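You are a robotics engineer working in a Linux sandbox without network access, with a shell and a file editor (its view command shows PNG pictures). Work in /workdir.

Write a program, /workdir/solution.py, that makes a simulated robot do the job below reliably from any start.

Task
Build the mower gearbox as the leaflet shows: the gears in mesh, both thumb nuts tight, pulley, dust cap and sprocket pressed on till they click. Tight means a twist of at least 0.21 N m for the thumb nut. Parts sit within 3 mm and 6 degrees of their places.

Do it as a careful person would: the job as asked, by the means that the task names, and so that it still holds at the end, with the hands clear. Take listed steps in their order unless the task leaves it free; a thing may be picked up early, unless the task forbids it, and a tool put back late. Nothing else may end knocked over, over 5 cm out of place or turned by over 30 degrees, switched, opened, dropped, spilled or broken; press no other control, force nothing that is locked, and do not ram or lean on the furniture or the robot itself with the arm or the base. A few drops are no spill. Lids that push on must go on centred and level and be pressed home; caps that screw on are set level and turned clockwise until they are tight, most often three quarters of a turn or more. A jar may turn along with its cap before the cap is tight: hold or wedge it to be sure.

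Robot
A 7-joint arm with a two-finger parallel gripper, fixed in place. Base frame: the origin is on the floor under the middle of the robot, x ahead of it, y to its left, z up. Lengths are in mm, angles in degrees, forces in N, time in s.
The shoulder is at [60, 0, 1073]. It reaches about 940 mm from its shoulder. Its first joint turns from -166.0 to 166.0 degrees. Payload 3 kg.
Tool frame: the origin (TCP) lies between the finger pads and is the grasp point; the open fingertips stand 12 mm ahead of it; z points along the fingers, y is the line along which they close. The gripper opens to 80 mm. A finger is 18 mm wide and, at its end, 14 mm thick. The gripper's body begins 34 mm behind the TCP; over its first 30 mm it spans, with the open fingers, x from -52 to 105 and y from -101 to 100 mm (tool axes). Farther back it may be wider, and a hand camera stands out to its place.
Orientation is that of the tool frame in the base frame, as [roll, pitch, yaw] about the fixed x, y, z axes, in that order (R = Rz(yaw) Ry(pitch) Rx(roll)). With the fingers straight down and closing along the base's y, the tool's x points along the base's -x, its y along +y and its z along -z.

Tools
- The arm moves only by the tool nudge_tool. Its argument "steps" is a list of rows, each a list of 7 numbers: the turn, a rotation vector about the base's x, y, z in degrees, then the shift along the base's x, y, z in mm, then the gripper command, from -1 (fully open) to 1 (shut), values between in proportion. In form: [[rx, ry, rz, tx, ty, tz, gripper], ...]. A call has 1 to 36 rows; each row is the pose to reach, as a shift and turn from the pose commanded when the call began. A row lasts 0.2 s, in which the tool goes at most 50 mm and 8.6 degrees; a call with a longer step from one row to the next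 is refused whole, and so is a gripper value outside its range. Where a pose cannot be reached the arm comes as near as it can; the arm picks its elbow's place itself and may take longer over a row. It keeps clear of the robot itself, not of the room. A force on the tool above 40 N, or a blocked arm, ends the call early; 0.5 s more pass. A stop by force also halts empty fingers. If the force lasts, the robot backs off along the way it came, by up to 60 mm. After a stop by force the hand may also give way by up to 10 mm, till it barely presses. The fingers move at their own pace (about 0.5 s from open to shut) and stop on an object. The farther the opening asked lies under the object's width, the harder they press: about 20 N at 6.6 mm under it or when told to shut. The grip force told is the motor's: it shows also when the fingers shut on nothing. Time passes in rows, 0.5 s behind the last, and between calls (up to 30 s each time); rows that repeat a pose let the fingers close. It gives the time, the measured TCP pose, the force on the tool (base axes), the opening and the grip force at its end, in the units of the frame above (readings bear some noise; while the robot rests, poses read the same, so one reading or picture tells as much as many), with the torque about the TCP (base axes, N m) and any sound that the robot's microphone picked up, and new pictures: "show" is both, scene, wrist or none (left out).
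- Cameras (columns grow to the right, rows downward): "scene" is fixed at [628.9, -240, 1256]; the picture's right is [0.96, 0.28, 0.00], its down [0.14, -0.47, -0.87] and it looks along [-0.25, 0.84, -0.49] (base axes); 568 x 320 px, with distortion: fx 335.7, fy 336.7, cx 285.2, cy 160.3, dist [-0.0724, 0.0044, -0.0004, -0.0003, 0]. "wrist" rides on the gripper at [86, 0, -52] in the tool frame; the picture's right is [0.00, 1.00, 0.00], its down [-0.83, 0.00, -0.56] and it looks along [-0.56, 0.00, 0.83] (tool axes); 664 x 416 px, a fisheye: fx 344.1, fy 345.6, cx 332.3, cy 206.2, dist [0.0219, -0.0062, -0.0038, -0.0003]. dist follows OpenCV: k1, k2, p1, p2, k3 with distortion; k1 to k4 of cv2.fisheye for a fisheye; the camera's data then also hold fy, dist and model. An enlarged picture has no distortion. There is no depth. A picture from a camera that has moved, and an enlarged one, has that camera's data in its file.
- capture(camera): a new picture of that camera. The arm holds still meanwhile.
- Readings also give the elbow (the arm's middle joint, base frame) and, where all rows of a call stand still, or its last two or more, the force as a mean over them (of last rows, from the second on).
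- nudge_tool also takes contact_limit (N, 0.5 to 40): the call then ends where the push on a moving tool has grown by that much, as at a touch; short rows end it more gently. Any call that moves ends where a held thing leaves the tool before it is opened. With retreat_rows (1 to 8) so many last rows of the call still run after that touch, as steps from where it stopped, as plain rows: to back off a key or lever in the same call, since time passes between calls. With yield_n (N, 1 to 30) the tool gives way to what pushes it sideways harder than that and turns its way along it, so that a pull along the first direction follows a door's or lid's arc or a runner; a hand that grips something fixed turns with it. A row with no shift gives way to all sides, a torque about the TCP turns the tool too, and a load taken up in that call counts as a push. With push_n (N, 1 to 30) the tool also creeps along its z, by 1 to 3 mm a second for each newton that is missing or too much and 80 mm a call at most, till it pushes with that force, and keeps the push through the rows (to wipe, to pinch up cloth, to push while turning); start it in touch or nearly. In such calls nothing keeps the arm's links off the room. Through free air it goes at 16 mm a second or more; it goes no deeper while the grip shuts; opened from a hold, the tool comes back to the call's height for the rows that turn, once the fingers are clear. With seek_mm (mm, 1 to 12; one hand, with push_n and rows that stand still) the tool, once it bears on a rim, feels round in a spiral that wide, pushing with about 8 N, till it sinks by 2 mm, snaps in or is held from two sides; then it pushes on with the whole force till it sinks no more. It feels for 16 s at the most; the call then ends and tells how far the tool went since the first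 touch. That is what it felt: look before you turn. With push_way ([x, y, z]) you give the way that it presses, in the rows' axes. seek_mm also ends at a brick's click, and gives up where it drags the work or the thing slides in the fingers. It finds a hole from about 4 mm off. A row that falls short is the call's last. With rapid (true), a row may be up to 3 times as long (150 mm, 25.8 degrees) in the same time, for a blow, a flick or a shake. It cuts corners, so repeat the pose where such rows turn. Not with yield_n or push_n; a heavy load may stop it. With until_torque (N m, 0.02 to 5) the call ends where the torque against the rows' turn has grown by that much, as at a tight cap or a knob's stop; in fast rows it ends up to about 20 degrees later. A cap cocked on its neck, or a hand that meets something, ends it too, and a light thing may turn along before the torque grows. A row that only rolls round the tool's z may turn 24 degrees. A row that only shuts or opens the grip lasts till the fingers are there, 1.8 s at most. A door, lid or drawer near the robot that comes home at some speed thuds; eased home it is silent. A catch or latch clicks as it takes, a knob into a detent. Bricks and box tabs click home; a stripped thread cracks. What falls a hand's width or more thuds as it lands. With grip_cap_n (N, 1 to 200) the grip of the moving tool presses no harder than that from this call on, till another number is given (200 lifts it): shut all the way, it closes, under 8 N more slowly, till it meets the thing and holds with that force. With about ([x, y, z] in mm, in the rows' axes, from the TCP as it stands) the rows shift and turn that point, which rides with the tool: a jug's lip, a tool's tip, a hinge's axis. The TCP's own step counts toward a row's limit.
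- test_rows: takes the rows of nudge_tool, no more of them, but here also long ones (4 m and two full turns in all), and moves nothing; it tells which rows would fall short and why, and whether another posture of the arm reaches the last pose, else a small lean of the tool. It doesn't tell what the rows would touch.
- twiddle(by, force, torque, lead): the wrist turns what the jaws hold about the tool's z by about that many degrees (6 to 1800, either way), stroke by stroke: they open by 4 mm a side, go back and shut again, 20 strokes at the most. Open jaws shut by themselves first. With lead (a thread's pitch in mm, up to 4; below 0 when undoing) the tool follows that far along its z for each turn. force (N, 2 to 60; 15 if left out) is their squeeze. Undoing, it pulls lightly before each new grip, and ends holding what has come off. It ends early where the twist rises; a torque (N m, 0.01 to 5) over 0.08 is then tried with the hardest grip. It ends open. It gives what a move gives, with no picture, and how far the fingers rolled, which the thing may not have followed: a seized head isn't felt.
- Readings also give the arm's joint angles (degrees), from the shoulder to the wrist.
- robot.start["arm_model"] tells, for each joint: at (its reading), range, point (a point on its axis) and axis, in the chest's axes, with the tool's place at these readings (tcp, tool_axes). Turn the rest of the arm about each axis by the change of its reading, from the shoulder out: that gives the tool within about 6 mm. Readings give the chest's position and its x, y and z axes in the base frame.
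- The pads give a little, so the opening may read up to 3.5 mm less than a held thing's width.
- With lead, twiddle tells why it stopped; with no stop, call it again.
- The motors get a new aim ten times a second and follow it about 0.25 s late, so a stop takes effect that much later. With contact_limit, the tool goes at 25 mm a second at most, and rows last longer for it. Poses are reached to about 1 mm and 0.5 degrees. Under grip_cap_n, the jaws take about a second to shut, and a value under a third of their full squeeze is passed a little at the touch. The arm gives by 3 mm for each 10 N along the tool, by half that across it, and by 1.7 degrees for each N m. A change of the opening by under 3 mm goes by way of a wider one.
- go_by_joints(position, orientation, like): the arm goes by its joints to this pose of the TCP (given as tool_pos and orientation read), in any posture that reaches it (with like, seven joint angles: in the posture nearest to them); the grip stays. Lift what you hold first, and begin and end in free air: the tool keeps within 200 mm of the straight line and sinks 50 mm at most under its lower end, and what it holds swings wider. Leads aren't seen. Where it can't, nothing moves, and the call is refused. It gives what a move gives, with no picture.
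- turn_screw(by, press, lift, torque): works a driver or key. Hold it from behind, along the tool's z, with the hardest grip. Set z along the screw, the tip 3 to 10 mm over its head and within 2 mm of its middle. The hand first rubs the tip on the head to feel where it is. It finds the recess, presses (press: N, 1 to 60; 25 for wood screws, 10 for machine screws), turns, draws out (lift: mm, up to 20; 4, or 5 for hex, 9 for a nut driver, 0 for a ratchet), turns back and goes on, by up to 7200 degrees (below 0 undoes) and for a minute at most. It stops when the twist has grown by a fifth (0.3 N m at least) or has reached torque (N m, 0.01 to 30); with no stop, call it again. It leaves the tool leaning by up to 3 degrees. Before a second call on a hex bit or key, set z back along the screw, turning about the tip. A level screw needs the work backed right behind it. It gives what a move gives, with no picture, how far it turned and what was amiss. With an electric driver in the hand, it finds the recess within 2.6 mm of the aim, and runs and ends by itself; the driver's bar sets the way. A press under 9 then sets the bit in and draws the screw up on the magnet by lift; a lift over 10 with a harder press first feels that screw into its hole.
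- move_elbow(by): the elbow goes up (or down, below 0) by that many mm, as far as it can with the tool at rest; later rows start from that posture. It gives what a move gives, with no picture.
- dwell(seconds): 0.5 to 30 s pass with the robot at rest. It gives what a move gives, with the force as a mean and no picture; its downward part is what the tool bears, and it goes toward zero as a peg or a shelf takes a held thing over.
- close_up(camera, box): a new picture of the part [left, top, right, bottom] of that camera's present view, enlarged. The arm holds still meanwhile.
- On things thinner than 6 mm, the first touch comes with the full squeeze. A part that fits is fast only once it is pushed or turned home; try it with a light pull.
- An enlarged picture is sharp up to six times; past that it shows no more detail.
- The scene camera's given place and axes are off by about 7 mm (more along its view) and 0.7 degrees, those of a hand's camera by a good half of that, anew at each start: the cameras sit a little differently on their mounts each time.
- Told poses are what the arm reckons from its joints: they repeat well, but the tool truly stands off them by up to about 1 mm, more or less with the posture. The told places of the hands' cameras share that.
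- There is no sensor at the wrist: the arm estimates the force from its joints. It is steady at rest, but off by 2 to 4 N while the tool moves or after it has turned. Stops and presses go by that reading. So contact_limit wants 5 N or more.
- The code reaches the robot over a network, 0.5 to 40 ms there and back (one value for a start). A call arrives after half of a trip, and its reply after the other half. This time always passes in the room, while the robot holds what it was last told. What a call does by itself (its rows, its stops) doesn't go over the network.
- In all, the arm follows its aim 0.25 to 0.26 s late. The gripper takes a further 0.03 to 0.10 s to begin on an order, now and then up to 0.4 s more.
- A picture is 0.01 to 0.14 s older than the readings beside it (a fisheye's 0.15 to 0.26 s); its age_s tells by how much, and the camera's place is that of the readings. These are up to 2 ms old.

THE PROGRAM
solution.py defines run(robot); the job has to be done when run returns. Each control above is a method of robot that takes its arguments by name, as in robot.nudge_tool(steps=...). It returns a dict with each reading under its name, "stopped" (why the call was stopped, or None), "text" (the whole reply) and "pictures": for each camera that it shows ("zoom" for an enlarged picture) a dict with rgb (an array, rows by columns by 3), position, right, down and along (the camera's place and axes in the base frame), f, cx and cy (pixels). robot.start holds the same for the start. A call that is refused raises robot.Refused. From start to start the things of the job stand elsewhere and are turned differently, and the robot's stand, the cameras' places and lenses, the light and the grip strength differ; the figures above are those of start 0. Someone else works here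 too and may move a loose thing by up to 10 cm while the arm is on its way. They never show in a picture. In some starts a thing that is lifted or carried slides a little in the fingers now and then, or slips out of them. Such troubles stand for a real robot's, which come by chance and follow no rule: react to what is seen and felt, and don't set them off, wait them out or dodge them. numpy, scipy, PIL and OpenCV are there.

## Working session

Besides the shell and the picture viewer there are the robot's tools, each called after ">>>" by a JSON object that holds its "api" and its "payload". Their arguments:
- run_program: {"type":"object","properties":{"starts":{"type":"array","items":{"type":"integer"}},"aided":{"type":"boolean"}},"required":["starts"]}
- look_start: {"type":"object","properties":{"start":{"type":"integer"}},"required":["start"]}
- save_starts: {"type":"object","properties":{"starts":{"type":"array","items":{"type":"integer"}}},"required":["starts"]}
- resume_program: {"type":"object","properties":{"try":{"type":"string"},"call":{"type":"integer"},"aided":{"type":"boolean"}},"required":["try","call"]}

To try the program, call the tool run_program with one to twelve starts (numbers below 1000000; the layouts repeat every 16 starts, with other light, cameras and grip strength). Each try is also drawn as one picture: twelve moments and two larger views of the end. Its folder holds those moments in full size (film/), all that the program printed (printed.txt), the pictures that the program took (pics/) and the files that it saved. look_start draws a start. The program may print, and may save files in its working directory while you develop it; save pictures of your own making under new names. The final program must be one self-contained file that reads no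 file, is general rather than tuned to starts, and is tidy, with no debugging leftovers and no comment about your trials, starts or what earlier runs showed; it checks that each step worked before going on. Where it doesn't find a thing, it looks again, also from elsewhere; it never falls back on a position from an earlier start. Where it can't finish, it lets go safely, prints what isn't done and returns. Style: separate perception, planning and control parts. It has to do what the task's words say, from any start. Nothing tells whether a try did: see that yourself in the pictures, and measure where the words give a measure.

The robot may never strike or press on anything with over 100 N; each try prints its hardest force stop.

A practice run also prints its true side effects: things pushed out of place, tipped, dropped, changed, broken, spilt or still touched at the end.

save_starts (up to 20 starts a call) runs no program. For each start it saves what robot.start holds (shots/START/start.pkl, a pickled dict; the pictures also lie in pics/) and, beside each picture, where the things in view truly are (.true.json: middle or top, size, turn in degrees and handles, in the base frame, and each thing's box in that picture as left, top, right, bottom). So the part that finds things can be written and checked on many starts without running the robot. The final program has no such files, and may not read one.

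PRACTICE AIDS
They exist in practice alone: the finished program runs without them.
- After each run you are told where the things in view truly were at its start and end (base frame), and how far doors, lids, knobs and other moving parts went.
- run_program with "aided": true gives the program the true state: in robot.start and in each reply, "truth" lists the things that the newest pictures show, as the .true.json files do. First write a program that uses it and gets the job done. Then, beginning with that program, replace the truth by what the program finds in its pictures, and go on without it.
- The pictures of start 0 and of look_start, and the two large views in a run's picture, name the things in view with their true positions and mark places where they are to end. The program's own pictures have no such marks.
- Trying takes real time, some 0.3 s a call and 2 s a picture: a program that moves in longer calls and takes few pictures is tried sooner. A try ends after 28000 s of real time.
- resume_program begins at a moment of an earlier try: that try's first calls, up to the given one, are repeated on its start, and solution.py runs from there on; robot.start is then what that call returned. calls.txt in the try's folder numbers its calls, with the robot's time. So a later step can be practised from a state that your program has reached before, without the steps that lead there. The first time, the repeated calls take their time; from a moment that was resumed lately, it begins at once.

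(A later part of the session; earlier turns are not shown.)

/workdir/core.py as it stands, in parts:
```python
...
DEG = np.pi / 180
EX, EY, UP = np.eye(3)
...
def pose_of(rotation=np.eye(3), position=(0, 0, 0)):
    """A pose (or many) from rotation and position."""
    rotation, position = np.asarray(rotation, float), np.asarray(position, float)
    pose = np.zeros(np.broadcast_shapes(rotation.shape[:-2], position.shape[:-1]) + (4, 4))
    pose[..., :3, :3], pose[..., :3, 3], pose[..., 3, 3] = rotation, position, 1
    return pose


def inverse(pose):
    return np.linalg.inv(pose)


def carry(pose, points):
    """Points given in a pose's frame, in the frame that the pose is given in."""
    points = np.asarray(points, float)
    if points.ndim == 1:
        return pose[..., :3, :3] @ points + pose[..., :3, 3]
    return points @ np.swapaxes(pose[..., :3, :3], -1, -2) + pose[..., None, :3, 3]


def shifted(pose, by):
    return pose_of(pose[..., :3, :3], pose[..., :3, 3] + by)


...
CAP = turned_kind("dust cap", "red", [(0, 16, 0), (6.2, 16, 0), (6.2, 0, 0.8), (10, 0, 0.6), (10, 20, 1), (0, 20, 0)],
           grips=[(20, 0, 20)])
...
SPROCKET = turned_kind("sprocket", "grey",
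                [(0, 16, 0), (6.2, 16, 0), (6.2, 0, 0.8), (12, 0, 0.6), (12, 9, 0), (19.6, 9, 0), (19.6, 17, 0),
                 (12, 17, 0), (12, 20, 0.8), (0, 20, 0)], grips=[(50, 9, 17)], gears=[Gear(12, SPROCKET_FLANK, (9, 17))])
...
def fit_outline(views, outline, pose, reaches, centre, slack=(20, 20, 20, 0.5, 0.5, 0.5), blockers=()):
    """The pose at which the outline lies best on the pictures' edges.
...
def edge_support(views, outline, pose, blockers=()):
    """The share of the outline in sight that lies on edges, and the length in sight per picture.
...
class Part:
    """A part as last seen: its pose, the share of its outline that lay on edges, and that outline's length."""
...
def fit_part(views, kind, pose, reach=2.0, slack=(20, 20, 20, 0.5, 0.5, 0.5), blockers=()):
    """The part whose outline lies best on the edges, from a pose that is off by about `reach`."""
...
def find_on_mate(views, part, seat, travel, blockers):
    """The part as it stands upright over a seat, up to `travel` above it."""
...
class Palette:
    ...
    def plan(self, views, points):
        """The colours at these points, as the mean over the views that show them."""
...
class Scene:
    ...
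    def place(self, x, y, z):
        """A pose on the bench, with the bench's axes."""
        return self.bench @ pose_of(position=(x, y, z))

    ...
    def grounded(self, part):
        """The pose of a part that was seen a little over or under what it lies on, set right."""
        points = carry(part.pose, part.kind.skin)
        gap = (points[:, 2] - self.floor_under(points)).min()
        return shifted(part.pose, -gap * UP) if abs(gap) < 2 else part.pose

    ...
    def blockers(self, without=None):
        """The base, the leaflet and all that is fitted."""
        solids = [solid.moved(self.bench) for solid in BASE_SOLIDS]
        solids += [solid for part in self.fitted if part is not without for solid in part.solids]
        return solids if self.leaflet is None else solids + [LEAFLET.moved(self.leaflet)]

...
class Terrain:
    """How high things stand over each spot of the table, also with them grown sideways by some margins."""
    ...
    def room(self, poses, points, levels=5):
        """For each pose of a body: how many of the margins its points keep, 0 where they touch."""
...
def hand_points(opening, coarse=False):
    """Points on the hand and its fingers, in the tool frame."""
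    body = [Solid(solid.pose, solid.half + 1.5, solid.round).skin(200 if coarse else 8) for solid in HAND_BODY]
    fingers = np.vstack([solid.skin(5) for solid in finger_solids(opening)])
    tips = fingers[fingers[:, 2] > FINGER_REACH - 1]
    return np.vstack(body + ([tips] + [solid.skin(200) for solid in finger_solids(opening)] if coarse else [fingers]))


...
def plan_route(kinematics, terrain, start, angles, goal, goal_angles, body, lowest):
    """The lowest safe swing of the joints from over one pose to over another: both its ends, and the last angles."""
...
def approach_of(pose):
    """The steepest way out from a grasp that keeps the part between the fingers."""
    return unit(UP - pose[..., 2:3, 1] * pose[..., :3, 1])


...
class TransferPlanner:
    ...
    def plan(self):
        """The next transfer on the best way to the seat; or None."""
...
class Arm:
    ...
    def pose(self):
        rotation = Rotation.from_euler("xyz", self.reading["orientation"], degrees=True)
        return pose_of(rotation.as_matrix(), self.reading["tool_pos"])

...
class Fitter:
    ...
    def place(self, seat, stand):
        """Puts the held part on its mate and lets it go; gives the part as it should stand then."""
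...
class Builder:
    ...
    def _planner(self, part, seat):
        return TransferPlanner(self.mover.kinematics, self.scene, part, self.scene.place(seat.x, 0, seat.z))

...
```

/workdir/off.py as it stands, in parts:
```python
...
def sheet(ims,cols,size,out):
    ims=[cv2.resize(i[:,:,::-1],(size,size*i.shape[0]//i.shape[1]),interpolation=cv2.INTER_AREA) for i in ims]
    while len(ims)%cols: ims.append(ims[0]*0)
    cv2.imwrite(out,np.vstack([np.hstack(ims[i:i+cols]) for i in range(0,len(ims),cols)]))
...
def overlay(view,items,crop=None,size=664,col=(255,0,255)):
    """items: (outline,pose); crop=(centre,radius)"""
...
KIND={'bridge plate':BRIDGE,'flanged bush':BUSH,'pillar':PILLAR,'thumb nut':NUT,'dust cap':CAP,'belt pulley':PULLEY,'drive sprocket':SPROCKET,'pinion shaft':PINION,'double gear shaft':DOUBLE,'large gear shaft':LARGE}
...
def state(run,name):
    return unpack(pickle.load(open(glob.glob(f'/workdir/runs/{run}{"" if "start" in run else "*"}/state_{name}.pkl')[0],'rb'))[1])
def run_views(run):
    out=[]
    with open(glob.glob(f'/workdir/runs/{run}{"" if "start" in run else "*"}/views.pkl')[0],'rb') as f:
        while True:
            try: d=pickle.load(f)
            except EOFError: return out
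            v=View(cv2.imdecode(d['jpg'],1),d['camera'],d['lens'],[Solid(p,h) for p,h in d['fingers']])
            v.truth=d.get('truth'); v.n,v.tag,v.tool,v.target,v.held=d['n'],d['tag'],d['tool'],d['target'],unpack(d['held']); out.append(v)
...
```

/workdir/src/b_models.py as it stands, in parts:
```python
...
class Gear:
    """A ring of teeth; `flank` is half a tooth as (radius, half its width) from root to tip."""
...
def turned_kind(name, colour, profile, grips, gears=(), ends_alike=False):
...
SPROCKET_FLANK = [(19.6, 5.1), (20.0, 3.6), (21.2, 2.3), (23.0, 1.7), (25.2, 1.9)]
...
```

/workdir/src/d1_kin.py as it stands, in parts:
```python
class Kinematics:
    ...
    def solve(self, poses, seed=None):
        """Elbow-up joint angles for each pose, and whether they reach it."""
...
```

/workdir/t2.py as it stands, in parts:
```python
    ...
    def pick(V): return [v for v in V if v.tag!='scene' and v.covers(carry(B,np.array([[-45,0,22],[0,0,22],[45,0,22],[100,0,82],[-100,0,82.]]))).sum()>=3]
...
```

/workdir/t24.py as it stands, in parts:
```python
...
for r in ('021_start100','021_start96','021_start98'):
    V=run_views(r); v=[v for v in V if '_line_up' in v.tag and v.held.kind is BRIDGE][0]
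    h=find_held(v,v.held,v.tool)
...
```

View /workdir/v/a.png

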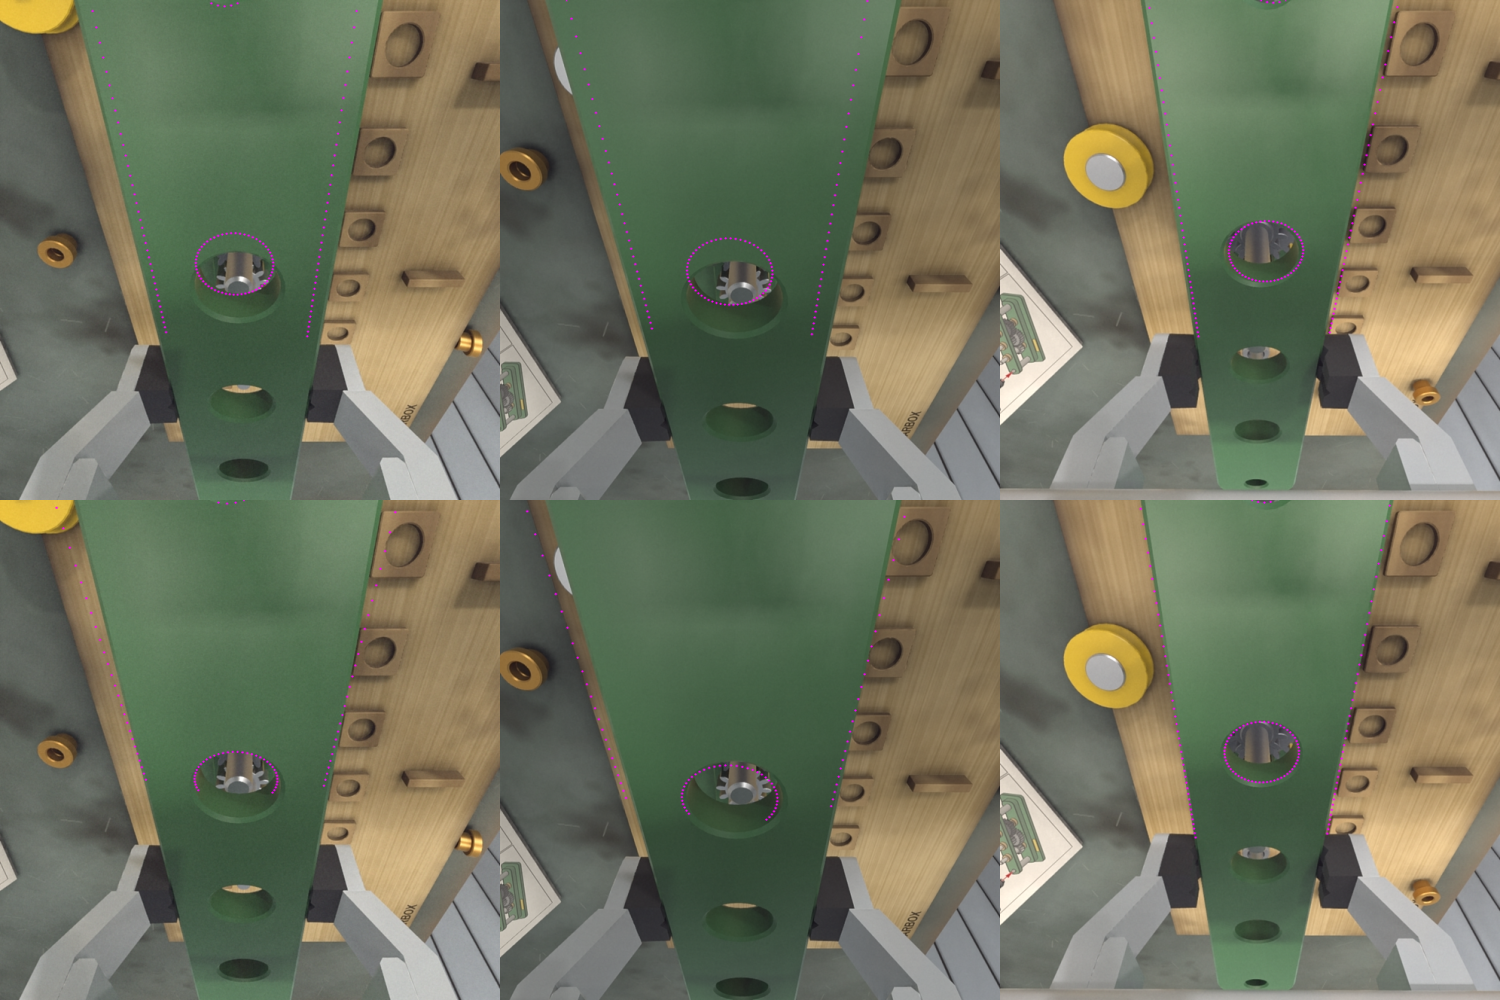

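```bash
cd /workdir && export OMP_NUM_THREADS=1 OPENBLAS_NUM_THREADS=1; for s in 100 96 98; do sed -n '/===== bridge/,/===== bush/p' runs/021_start$s/log.txt | sed -n '/^locate/,/^seated/p' | cut -c1-150; done; cat > t25.py <<'E'
from off import *
import sys
for d in sorted(glob.glob('runs/02[0-9]_start*')):
    r=d.split('/')[1]
    if not any(r.startswith(a) for a in sys.argv[1:]): continue
    out=[]
    for v in run_views(r):
        if '_line_up' in v.tag and v.truth:
            m=carry(v.tool,v.held.middle); ts=[t for t in v.truth if KIND.get(t['name']) is v.held.kind]
            if not ts: continue
            t=min(ts,key=lambda t:np.linalg.norm(t['centre']-m)); e=v.tool[:3,:3].T@(t['centre']-m)
            te=abs(t['tilt']-replace(v.held,pose=v.tool@v.held.pose).tilt/DEG)
            if 60>np.linalg.norm(e)>3 or 170>te>3: out.append(f'{v.held.kind.name[:6]}#{v.n} {e.round()} t{t["tilt"]}')
    print(r,out,flush=True)
E
timeout 500 python3 t25.py 020 021
```

```text
locate bridge plate [   0. -150.    8.] [ 0.14  0.11 -0.48] 0.41 0 2
transfer 0 40 [ 0.    0.   13.25] 1.9 0.3 None
#305 594s go_by_  p=[   0.2 -149.9  119.7] F=[-0.9 -0.6 -0.3] w=27.6 
#306 595s nudge_3  p=[   0.2 -149.8   52.2] F=[-0.6  0.8  0. ] w=27.6 
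#307 596s nudge_2  p=[   0.3 -150.3   51.8] F=[-1.1 -1.  -1. ] w=53.6 
#310 600s nudge_4 {'contact_limit': 9.0} p=[   0.4 -150.2   16.9] F=[0.9 2.1 0. ] w=53.6 
#311 601s nudge_1  p=[   0.4 -150.1   17. ] F=[0.4 0.5 0.2] w=39.9 
#312 602s nudge_3  p=[  -0.5 -150.1   51.5] F=[ 2.6  2.3 -2. ] w=39.9 
#313 606s nudge_14  p=[ -0.6  -0.5 143.3] F=[ 1.8  1.6 -2.7] w=39.9 
held [1.13 0.06 0.83] [-0.15  0.    0.01] 0.64 75
mate [0. 0. 0.]
#316 609s nudge_7  p=[  0.3   0.2 115.2] F=[-0.7  0.4 -2.7] w=39.9 
#317 616s nudge_30 {'push_n': 8} p=[ 0.2  0.9 66.5] F=[1.  3.3 6.1] w=39.9 mean force: [2.38, 0.99, 0.75]
gap -9.9
#318 617s nudge_1  p=[ 0.2  0.9 66.6] F=[1.  2.4 0.4] w=47.9 
#319 618s nudge_3  p=[  0.4  -0.4 108.3] F=[1.6 1.5 0.6] w=47.9 
seated [ 0.39 -0.38 -0.13] 0.2 0.86 133
locate bridge plate [   0. -150.    8.] [-0.08  0.04  0.06] 0.42 0 2
transfer 0 40 [ 0.    0.   13.25] 1.9 0.3 None
#306 608s go_by_  p=[   0.5 -149.4  119.6] F=[ 3.  -1.6  0.8] w=27.7 
#307 609s nudge_3  p=[  -0.2 -149.5   51.6] F=[ 3.6 -1.3  1.7] w=27.7 
#308 610s nudge_2  p=[  -0.1 -149.7   51.4] F=[ 4.1 -1.3  1.6] w=53.6 
#311 614s nudge_4 {'contact_limit': 9.0} p=[   0.5 -150.1   16.3] F=[-0.4  1.   0.9] w=53.6 
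#312 615s nudge_1  p=[   0.2 -150.6   16.5] F=[-0.1  0.8 -0.5] w=40.0 
#313 616s nudge_3  p=[   0.6 -150.    51.5] F=[-1.1 -0.7 -1.7] w=40.0 
#314 620s nudge_14  p=[ -0.1   0.3 143.1] F=[-0.3 -0.4 -2.2] w=40.0 
held [ 0.56  0.05 -5.38] [-0.07  0.    0.  ] 0.42 72
mate [0. 0. 0.]
#317 624s nudge_9  p=[  0.1   0.1 108.4] F=[-0.6  0.3 -1.9] w=40.0 
#318 630s nudge_30 {'push_n': 8} p=[-0.   0.6 66.5] F=[1.1 1.2 5.4] w=40.0 mean force: [0.98, 0.45, 2.1]
gap -3.2
#319 631s nudge_1  p=[ 0.   0.6 66.5] F=[ 0.1  0.8 -0.3] w=47.9 
#320 632s nudge_3  p=[ -0.7   0.1 107.2] F=[-1.6  0.1 -0.3] w=47.9 
seated [ 0.04 -0.71  0.27] 0.2 0.9 157
locate bridge plate [   0. -150.   17.] [-0.35 -0.32 -0.28] 0.87 0 2
transfer 0 40 [ 0.    0.   13.25] 1.7 0.3 None
#368 678s go_by_  p=[  -0.3 -149.8  119.7] F=[-3.   0.4 -0.8] w=27.5 
#369 679s nudge_2  p=[   0.5 -150.    60.5] F=[-2.8 -1.7 -1.6] w=27.5 
#370 680s nudge_2  p=[   0.2 -150.2   60.6] F=[-3.1 -0.9 -1.6] w=53.5 
#373 684s nudge_4 {'contact_limit': 9.0} p=[   0.1 -150.    25.2] F=[0.4 0.8 0.2] w=53.5 
#374 685s nudge_1  p=[   0.1 -150.    25.4] F=[ 0.4  0.1 -0.1] w=40.0 
#375 686s nudge_3  p=[   0.3 -150.4   60.7] F=[ 0.2  1.3 -1.7] w=40.0 
#376 690s nudge_14  p=[  0.5  -0.4 143.2] F=[-0.1  0.7 -1.4] w=40.0 
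held [ 0.01 -0.72 -0.48] [ 0.   -0.01  0.  ] 0.86 120
mate [0. 0. 0.]
#379 694s nudge_8  p=[ -0.5  -0.9 113.7] F=[-0.8  2.3 -0.9] w=40.0 
#380 700s nudge_30 {'push_n': 8} p=[-0.3 -1.  75.5] F=[-0.9  1.2  2.6] w=40.0 mean force: [0.49, 0.53, 0.94]
gap 0.9
#381 701s nudge_1  p=[-0.1 -0.8 74.5] F=[-0.7  1.   1.4] w=47.8 
#382 702s nudge_4  p=[  0.4  -1.7 119.3] F=[-0.8 -1.  -0.3] w=47.8 
seated [0.13 0.21 0.47] 0.3 0.85 215
020_start1 []
020_start10 []
020_start12 []
020_start13 []
020_start3 []
020_start5 []
020_start7 []
020_start8 []
021_start100 ['bridge#315 [-1. -1. -8.] t0']
021_start101 []
021_start102 []
021_start104 []
021_start106 []
021_start12 []
021_start96 ['bridge#316 [-0.  0. -9.] t0']
021_start98 ['bush#434 [2. 1. 3.] t1']
```

```bash
cd /workdir && export OMP_NUM_THREADS=1 OPENBLAS_NUM_THREADS=1; cat > t26.py <<'E'
from off import *
ims=[]; D=[]
for r in ('021_start100','021_start98','021_start104'):
    V=run_views(r); b=state(r,'done16'); S=b.scene; seat=b.to_do[0]
    k=[i for i,v in enumerate(V) if '_last_look' in v.tag][-1]
    p=[p for p in S.loose if p.kind is SPROCKET][0]
    vs=V[k-2:k+1]; q=fit_part(vs,SPROCKET,p.pose); print(carry(inverse(S.bench),q.middle),q.tilt/DEG,q.support)
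    v=[v for v in V if '_inspect' in v.tag][-1]; h=V[k+1]
    s=find_on_mate([v],Part(SPROCKET,h.tool@h.held.pose),S.place(seat.x,0,seat.z),16,S.blockers()); print(carry(inverse(S.bench),s.pose[:3,3]),s.support)
    ims+=[overlay(vs[0],[(SPROCKET.fine,q.pose)],(q.middle,32)),overlay(v,[(SPROCKET.fine,s.pose)],(s.middle,32))]
    D.append([(x.rgb,x.camera,x.lens) for x in vs])
sheet(ims[::2]+ims[1::2],3,520,'v/a.png')
E
timeout 300 python3 t26.py
```

```text
[  91.86 -218.9    -2.94] 11.50320977985574 0.5541015244155935
[44.89 -0.28 80.37] 0.4939951201205758
[253.87  79.81   8.88] 1.9909831493682641 0.5241564026604223
[45.14  0.16 80.51] 0.4873178494445273
[ 240.   -214.35    7.16] 42.50095647480227 0.11379942689542137
[45.02  0.19 80.37] 0.5026406057222407
```

View /workdir/v/a.png

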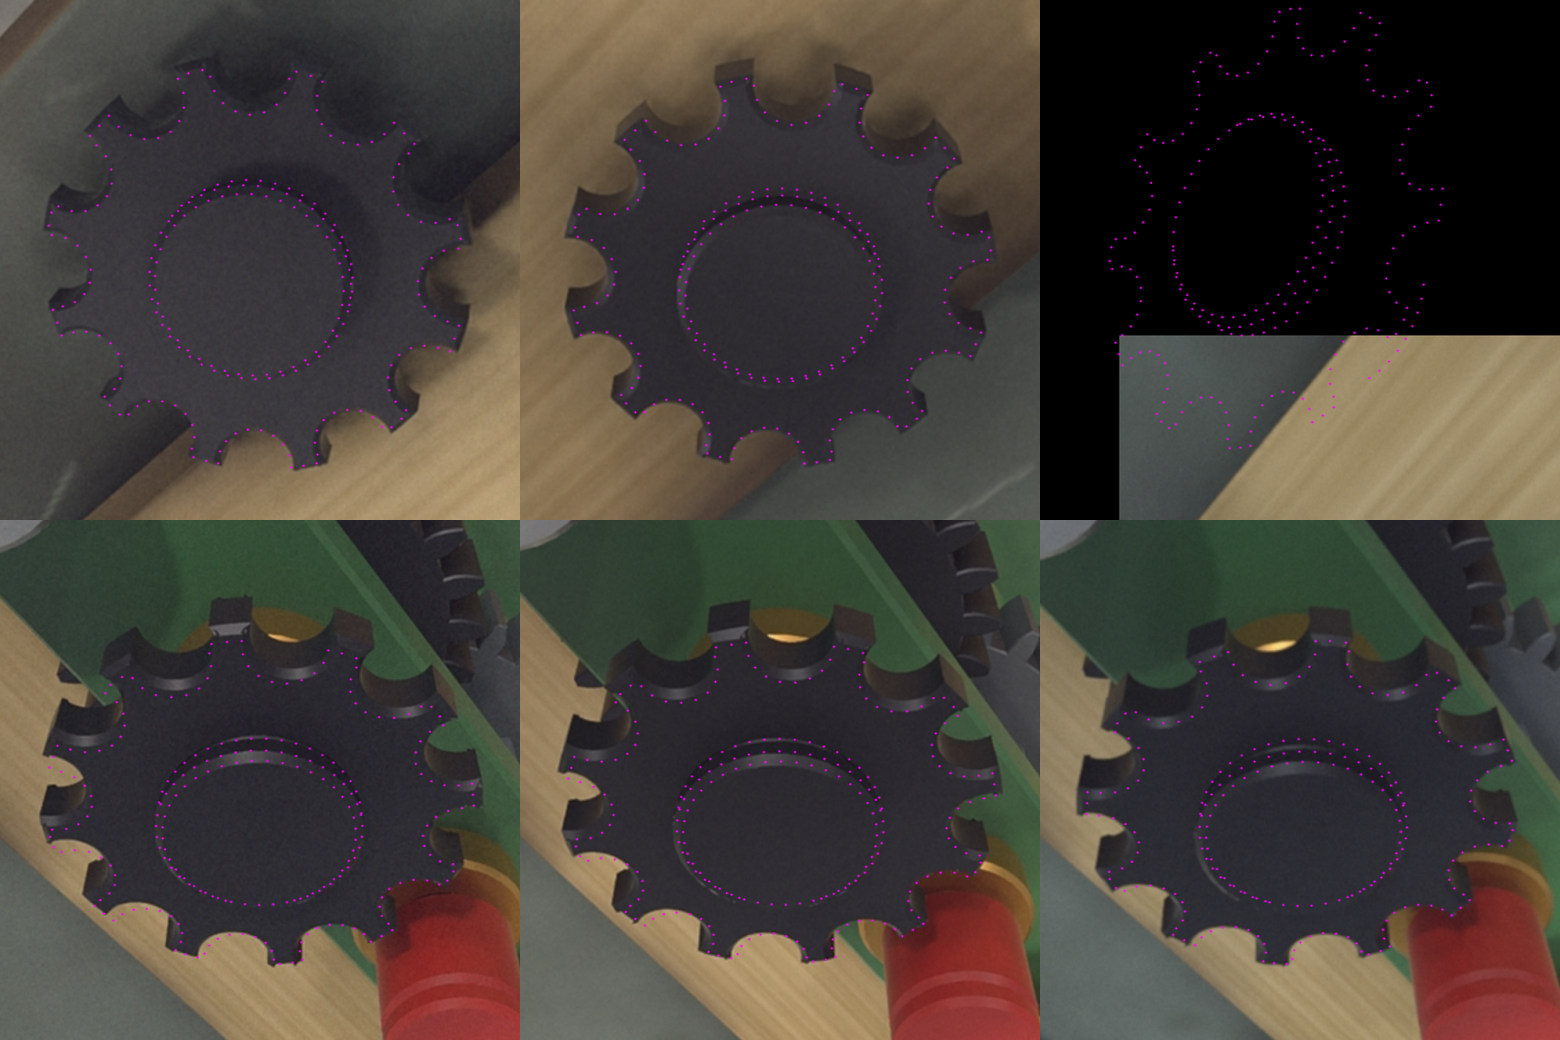

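```bash
cd /workdir && export OMP_NUM_THREADS=1 OPENBLAS_NUM_THREADS=1; sed -n '/^class Outline/,/^class Kind/p' src/b_models.py | head -110; cat > t27.py <<'E'
from off import *
D=[]
for r in ('021_start100','021_start98','021_start104','021_start106','021_start12','021_start96'):
    V=run_views(r); b=state(r,'done16'); S=b.scene; seat=b.to_do[0]
    h=[v for v in V if '_line_up' in v.tag][-1]; v=[v for v in V if '_inspect' in v.tag][-1]
    s=find_on_mate([v],Part(SPROCKET,h.tool@h.held.pose),S.place(seat.x,0,seat.z),16,S.blockers())
    D.append((v,pose_of(s.pose[:3,:3],S.place(seat.x,0,seat.z)[:3,3]),S.blockers())); del V
def mk(top,r,ch,g=0):
    fl=[(a+g,b+g) for a,b in SPROCKET_FLANK]
    return turned_kind("s","grey",[(0,16,0),(6.2,16,0),(6.2,0,.8),(r,0,.6),(r,9,0),(19.6+g,9,0),(19.6+g,top,0),(r,top,0),(r,20,ch),(0,20,0)],grips=[],gears=[Gear(12,fl,(9,top))])
def score(k):
    o=[]
    for v,p,bl in D:
        q=fit_outline([v],k.fine,p,(1.5,1.2,.9,.7),k.middle,(.5,.5,1.5,.03,.03,.5),bl); o.append((edge_support([v],k.fine,q,bl)[0],(q-p)[2,3]))
    return np.mean(o,0)
for top in (14.5,15,15.5,16,17):
    print(top,[ (r,ch,g,score(mk(top,r,ch,g)).round(2).tolist()) for r,ch,g in ((12,.8,0),(12.5,.8,0),(12.5,1.2,0),(12.5,.8,.2))],flush=True)
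E
timeout 500 python3 t27.py
```

```text
class Outline:
    """The edges by which a thing shows in a picture, as points about `pitch` apart."""

    def __init__(self, solids, pitch):
        self.solids, self.pitch = solids, pitch
        self.creases = np.zeros((0, 4, 3))       # place, direction, the two faces' normals
        self.walls = np.zeros((0, 5))            # centre x and y, radius, height, side

    def add_loop(self, polygon, z, normals=((1, 0), (0, 1))):
        """A closed crease round an anticlockwise polygon; its faces' normals are (outward, up)."""
        closed = np.vstack([polygon, polygon[:1]])
        run = np.r_[0, np.cumsum(np.linalg.norm(np.diff(closed, axis=0), axis=1))]
        count = max(8, int(run[-1] / self.pitch))
        at = (np.arange(count) + 0.5) * run[-1] / count
        places = np.c_[np.interp(at, run, closed[:, 0]), np.interp(at, run, closed[:, 1]), np.full(count, z)]
        along = unit(np.c_[np.diff(closed, axis=0), np.zeros(len(polygon))])[np.searchsorted(run, at) - 1]
        faces = [out * np.cross(along, UP) + up * UP for out, up in normals]
        self.creases = np.concatenate([self.creases, np.stack([places, along, *faces], 1)])

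    def add_knurl(self, radius, z):
        """Teeth in no particular phase: edges that run outward on both faces and upward round the rim."""
        ring = circle(radius, self.pitch * 1.5)
        out = unit(np.c_[ring, np.zeros(len(ring))])
        up = np.broadcast_to(UP, out.shape)
        for height, along, face in ((z[0], out, -up), (z[1], out, up), (np.mean(z), up, out)):
            self.creases = np.concatenate([self.creases, np.stack([radius * out + height * up, along, face, face], 1)])

    def add_turned(self, profile, chamfers, at=(0, 0), skip=()):
        """A turned body from its corners (radius, height, chamfer), from the foot up the outside."""
        corners = []
        for before, (r, z, cut), after in zip(profile[-1:] + profile[:-1], profile, profile[1:] + profile[:1]):
            ways = [unit(np.subtract(other[:2], (r, z))) for other in (before, after)]
            corners += [(r, z) + cut * way for way in ways] if cut and chamfers else [np.array([r, z], float)]
        for before, corner, after in zip(corners[-1:] + corners[:-1], corners, corners[1:] + corners[:1]):
            if corner[0] == 0 or corner[0] in skip:
                continue
            ways = [unit(corner - before), unit(after - corner)]
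            self.add_loop(circle(corner[0], 0.3) + at, corner[1], [(way[1], -way[0]) for way in ways])
            if ways[1][1] > 0.999 and after[1] - corner[1] > 3:
                count = int(np.ceil((after[1] - corner[1]) / self.pitch))
                heights = corner[1] + (np.arange(count) + 0.5) * (after[1] - corner[1]) / count
                self.walls = np.vstack([self.walls] + [(*at, corner[0], z, side) for z in heights for side in (-1, 1)])

    def seen_from(self, eyes):
        """For each eye (in the thing's frame): the points, their directions and which are in sight."""
        eyes = eyes[:, None]
        places, along, one, other = np.moveaxis(self.creases, 1, 0)
        toward = eyes - places
        facing = np.maximum((toward * one).sum(-1), (toward * other).sum(-1)) > 0
        centres = np.c_[self.walls[:, :2], self.walls[:, 3]]
        offset = eyes - centres
        ratio = self.walls[:, 2] / np.maximum(np.hypot(offset[..., 0], offset[..., 1]), 1e-6)
        flanks = centres + self.walls[:, 2:3] * level(heading_of(offset) + self.walls[:, 4] * np.arccos(ratio.clip(0, 1)))
        points = np.concatenate([np.broadcast_to(places, toward.shape), flanks], 1)
        directions = np.vstack([along, np.tile(UP, (len(centres), 1))])
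        in_sight = np.concatenate([facing, ratio < 0.5], 1) & ~hidden(points, eyes, self.solids)
        return points, directions, in_sight


# =============================================================================
# Models: the hand, the work place and the parts
# =============================================================================

CAMERA_PLACE = np.array([86.0, 0, -52])
CAMERA_SLANT = 34 * DEG
CAMERA_POSE = pose_of(turn(-CAMERA_SLANT * EY) @ turn(np.pi / 2 * UP), CAMERA_PLACE)
VIEW_RISE = 7.5 * DEG       # a target this far over the picture's middle keeps clear of the fingers
FULL_OPENING = 80.0
FINGER_REACH = 12.0
WRIST_BACK = 207.0

HAND_BODY = [
    Solid.box((-22, 22), (-103, 103), (-60, -34)),
    Solid.box((-32, 32), (-104, 104), (-112, -60)),
    Solid.box((-53, -25), (-17, 17), (-86, -42)),
    Solid(pose_of(turn(-CAMERA_SLANT * EY), (94, 0, -63)), np.array([15.0, 16, 13])),
    Solid.cylinder(48, (-250, -112)),
]
ROBOT_COLUMN = Solid.cylinder(120, (0, 1100), (50, 0))


def finger_solids(opening):
    steps = [(14, 9.5, (-5, FINGER_REACH)), (20, 10, (-14, -5)), (27, 11, (-34, -14))]
    return [Solid.box((-wide, wide), sorted([side * opening / 2, side * (opening / 2 + thick)]), z)
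            for side in (-1, 1) for thick, wide, z in steps]


# The bench frame: its origin is on the board under the middle of the gearbox's base,
# x runs from the BELT end to the CHAIN end and y away from the bridge plate's rests.
TABLE_Z = -14.0
TABLE_EDGE_Y = -255.0
BOARD = Solid.box((-360, 360), (-205, 105), (TABLE_Z, 0))
BASE_TOP = 22.0
CHAMFER = 1.0       # the edges of the castings show this far under their faces
STUD_TOP = 82.0
SHAFT_TOP = 98.0
THREAD_PITCH = 1.5
BORE_XS = (-45.0, 0.0, 45.0)
STUD_XS = (-100.0, 100.0)
BRIDGE_REST = np.array([0.0, -150, 12])
BASE_SOLIDS = [Solid.box((-128, 128), (-41, 41), (0, 8)), Solid.box((-118, 118), (-22, 22), (8, BASE_TOP))] + [
    Solid.cylinder(5, (BASE_TOP, STUD_TOP), (x, 0)) for x in STUD_XS]
FIXTURES = [BOARD, *BASE_SOLIDS, Solid.box((-96, 96), (-51, 51), (0, 7)), Solid.box((-138, 138), (-24, 24), (0, 7))]
FIXTURES += [Solid.box((x - 15, x + 15), (-100, -70), (0, 4)) for x in range(-140, 141, 56)]
FIXTURES += [Solid.box((x - 4, x + 4), (-172, -128), (0, 12)) for x in (-72, 72)]
FIXTURES += [Solid.box((x - 16, x + 16), (y - 16, y + 16), (0, 13)) for x, y in ((-200, 30), (-280, 10), (-245, -90))]


def base_outline(pitch):
    outline = Outline(BASE_SOLIDS, pitch)
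14.5 [(12, 0.8, 0, [0.47, 0.48]), (12.5, 0.8, 0, [0.43, 0.21]), (12.5, 1.2, 0, [0.46, 0.43]), (12.5, 0.8, 0.2, [0.47, 0.18])]
15 [(12, 0.8, 0, [0.5, 0.14]), (12.5, 0.8, 0, [0.46, 0.02]), (12.5, 1.2, 0, [0.48, 0.11]), (12.5, 0.8, 0.2, [0.49, -0.04])]
15.5 [(12, 0.8, 0, [0.53, -0.22]), (12.5, 0.8, 0, [0.49, -0.28]), (12.5, 1.2, 0, [0.5, -0.19]), (12.5, 0.8, 0.2, [0.51, -0.36])]
16 [(12, 0.8, 0, [0.55, -0.56]), (12.5, 0.8, 0, [0.5, -0.52]), (12.5, 1.2, 0, [0.49, -0.46]), (12.5, 0.8, 0.2, [0.53, -0.63])]
17 [(12, 0.8, 0, [0.42, -0.74]), (12.5, 0.8, 0, [0.44, -0.87]), (12.5, 1.2, 0, [0.41, -0.72]), (12.5, 0.8, 0.2, [0.44, -0.88])]
```

```bash
cd /workdir && export OMP_NUM_THREADS=1 OPENBLAS_NUM_THREADS=1; cat > t28.py <<'E'
from off import *
r='021_start12'; b=state(r,'done15'); S=b.scene; seat=b.to_do[0]; K=b.mover.kinematics
V=run_views(r); vs=[v for v in V if v.n in (544,549)]; print([v.n for v in V if 535<v.n<552])
p=[p for p in S.loose if p.kind is CAP][0]; q=fit_part(vs,CAP,p.pose,2.5); p.pose=S.grounded(q)
pl=b._planner(p,seat); t=pl.plan(); print(t.grasp.lean/DEG,t.pick.pose,np.degrees(t.pick.angles))
h=max(carry(p.pose,CAP.skin)[:,2].max()-t.pick.pose[2,3],0)+35
goal=shifted(t.pick.pose,h*approach_of(t.pick.pose)); a,ok=K.solve(goal[None],t.pick.angles); print(ok,np.degrees(a))
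start=vs[-1].tool; a0=K.solve(start[None])[0][0]; print(np.degrees(a0),np.degrees(K.low),np.degrees(K.high))
T=Terrain(S); body=hand_points(58)
print(plan_route(K,T,start,a0,goal,a[0],body,120) is not None)
for z in (0,40,80,120,160,200): print(z,K.solve(shifted(goal,z*UP)[None],a[0])[1],T.room(shifted(goal,z*UP)[None],body))
E
timeout 300 python3 t28.py; cat src/d1_kin.py
```

```text
[539, 544, 549]
150.0 [[ -0.84  -0.24   0.49 186.04]
 [ -0.21   0.97   0.12 405.81]
 [ -0.5    0.    -0.86 758.31]
 [  0.     0.     0.     1.  ]] [137.91  42.42 -51.13 153.26 -13.01  -7.77  95.54]
[ True] [[144.42  36.2  -58.84 155.83 -13.91  -3.21  92.87]]
[ 72.11   5.26   0.01 149.66   0.24  25.41 -18.23] [-159.  -94. -159.   12. -159.  -27. -201.] [159.  94. 159. 168. 159. 173. 111.]
False
0 [ True] [5]
40 [ True] [5]
80 [False] [5]
120 [False] [5]
160 [False] [5]
200 [False] [5]


class Kinematics:
    """Where the arm's links are at given joint angles, and the angles for a pose of the tool."""

    REST = np.radians([0, 20, 0, 110, 0, 65, 0])
    STIFFNESS = np.array([0, 0, 1, 0, 0.1, 0, 0])
    MARGIN = np.radians([5, 5, 5, 6, 5, 6, 8])

    def __init__(self, start):
        model = start["arm_model"]
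        chest = pose_of(np.array(start["chest axes"]).T, start["chest position"])
        self.at = np.radians(model["at"])
        self.low, self.high = np.radians(model["range"]).T + [self.MARGIN, -self.MARGIN]
        self.points = carry(chest, model["point"])
        self.axes = unit(np.array(model["axis"]) @ chest[:3, :3].T)
        self.tool = pose_of(Rotation.from_euler("xyz", start["orientation"], degrees=True).as_matrix(),
                            start["tool_pos"])
        self.shoulder = self.points[0]

    def forward(self, angles):
        """For rows of joint angles: the tool's poses, and a point on each joint's axis and that axis."""
        chain, points, axes = np.tile(np.eye(4), (len(angles), 1, 1)), [], []
        for point, axis, angle in zip(self.points, self.axes, (angles - self.at).T):
            points.append(carry(chain, point))
            axes.append(chain[:, :3, :3] @ axis)
            rotation = turn(np.outer(angle, axis))
            chain = chain @ pose_of(rotation, point - rotation @ point)
        return chain @ self.tool, np.stack(points, 1), np.stack(axes, 1)

    def solve(self, poses, seed=None):
        """Elbow-up joint angles for each pose, and whether they reach it."""
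        if seed is None:
            angles = np.tile(self.REST, (len(poses), 1))
            angles[:, 0] = heading_of(poses[:, :3, 3] - 150 * poses[:, :3, 2] - self.shoulder)
            middle = (self.low[6] + self.high[6]) / 2
            roll = angles[:, 0] - heading_of(poses[:, :3, 1]) + np.pi / 2
            angles[:, 6] = middle + wrapped(roll - middle)
        else:
            angles = np.array(np.broadcast_to(seed, (len(poses), 7)))
        for step in range(30):
            tool, points, axes = self.forward(angles)
            error = np.c_[(poses[:, :3, 3] - tool[:, :3, 3]) / 300,
                          turn_vector(poses[:, :3, :3] @ np.swapaxes(tool[:, :3, :3], 1, 2))]
            jacobian = np.concatenate([np.cross(axes, tool[:, None, :3, 3] - points) / 300, axes], axis=2)
            pull = self.STIFFNESS * (self.REST - angles) * (0.3 if step < 18 and seed is None else 0)
            wanted = error - np.einsum("nji,nj->ni", jacobian, pull)
            pinned = (angles <= self.low) | (angles >= self.high)
            free = jacobian * np.where(pinned, 0.02 if step % 3 else 1, 1)[..., None]
            normal = np.swapaxes(free, 1, 2) @ jacobian + 2e-3 * np.eye(6)
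            change = pull + (free @ np.linalg.solve(normal, wanted[..., None]))[..., 0]
            change /= np.maximum(1, np.abs(change).max(1, keepdims=True) / 0.4)
            angles = np.clip(angles + change, self.low, self.high)
        reached = (np.linalg.norm(error[:, :3], axis=1) < 1 / 300) & (np.linalg.norm(error[:, 3:], axis=1) < 0.3 * DEG)
        return angles, reached & (angles[:, 3] > 36 * DEG)
```

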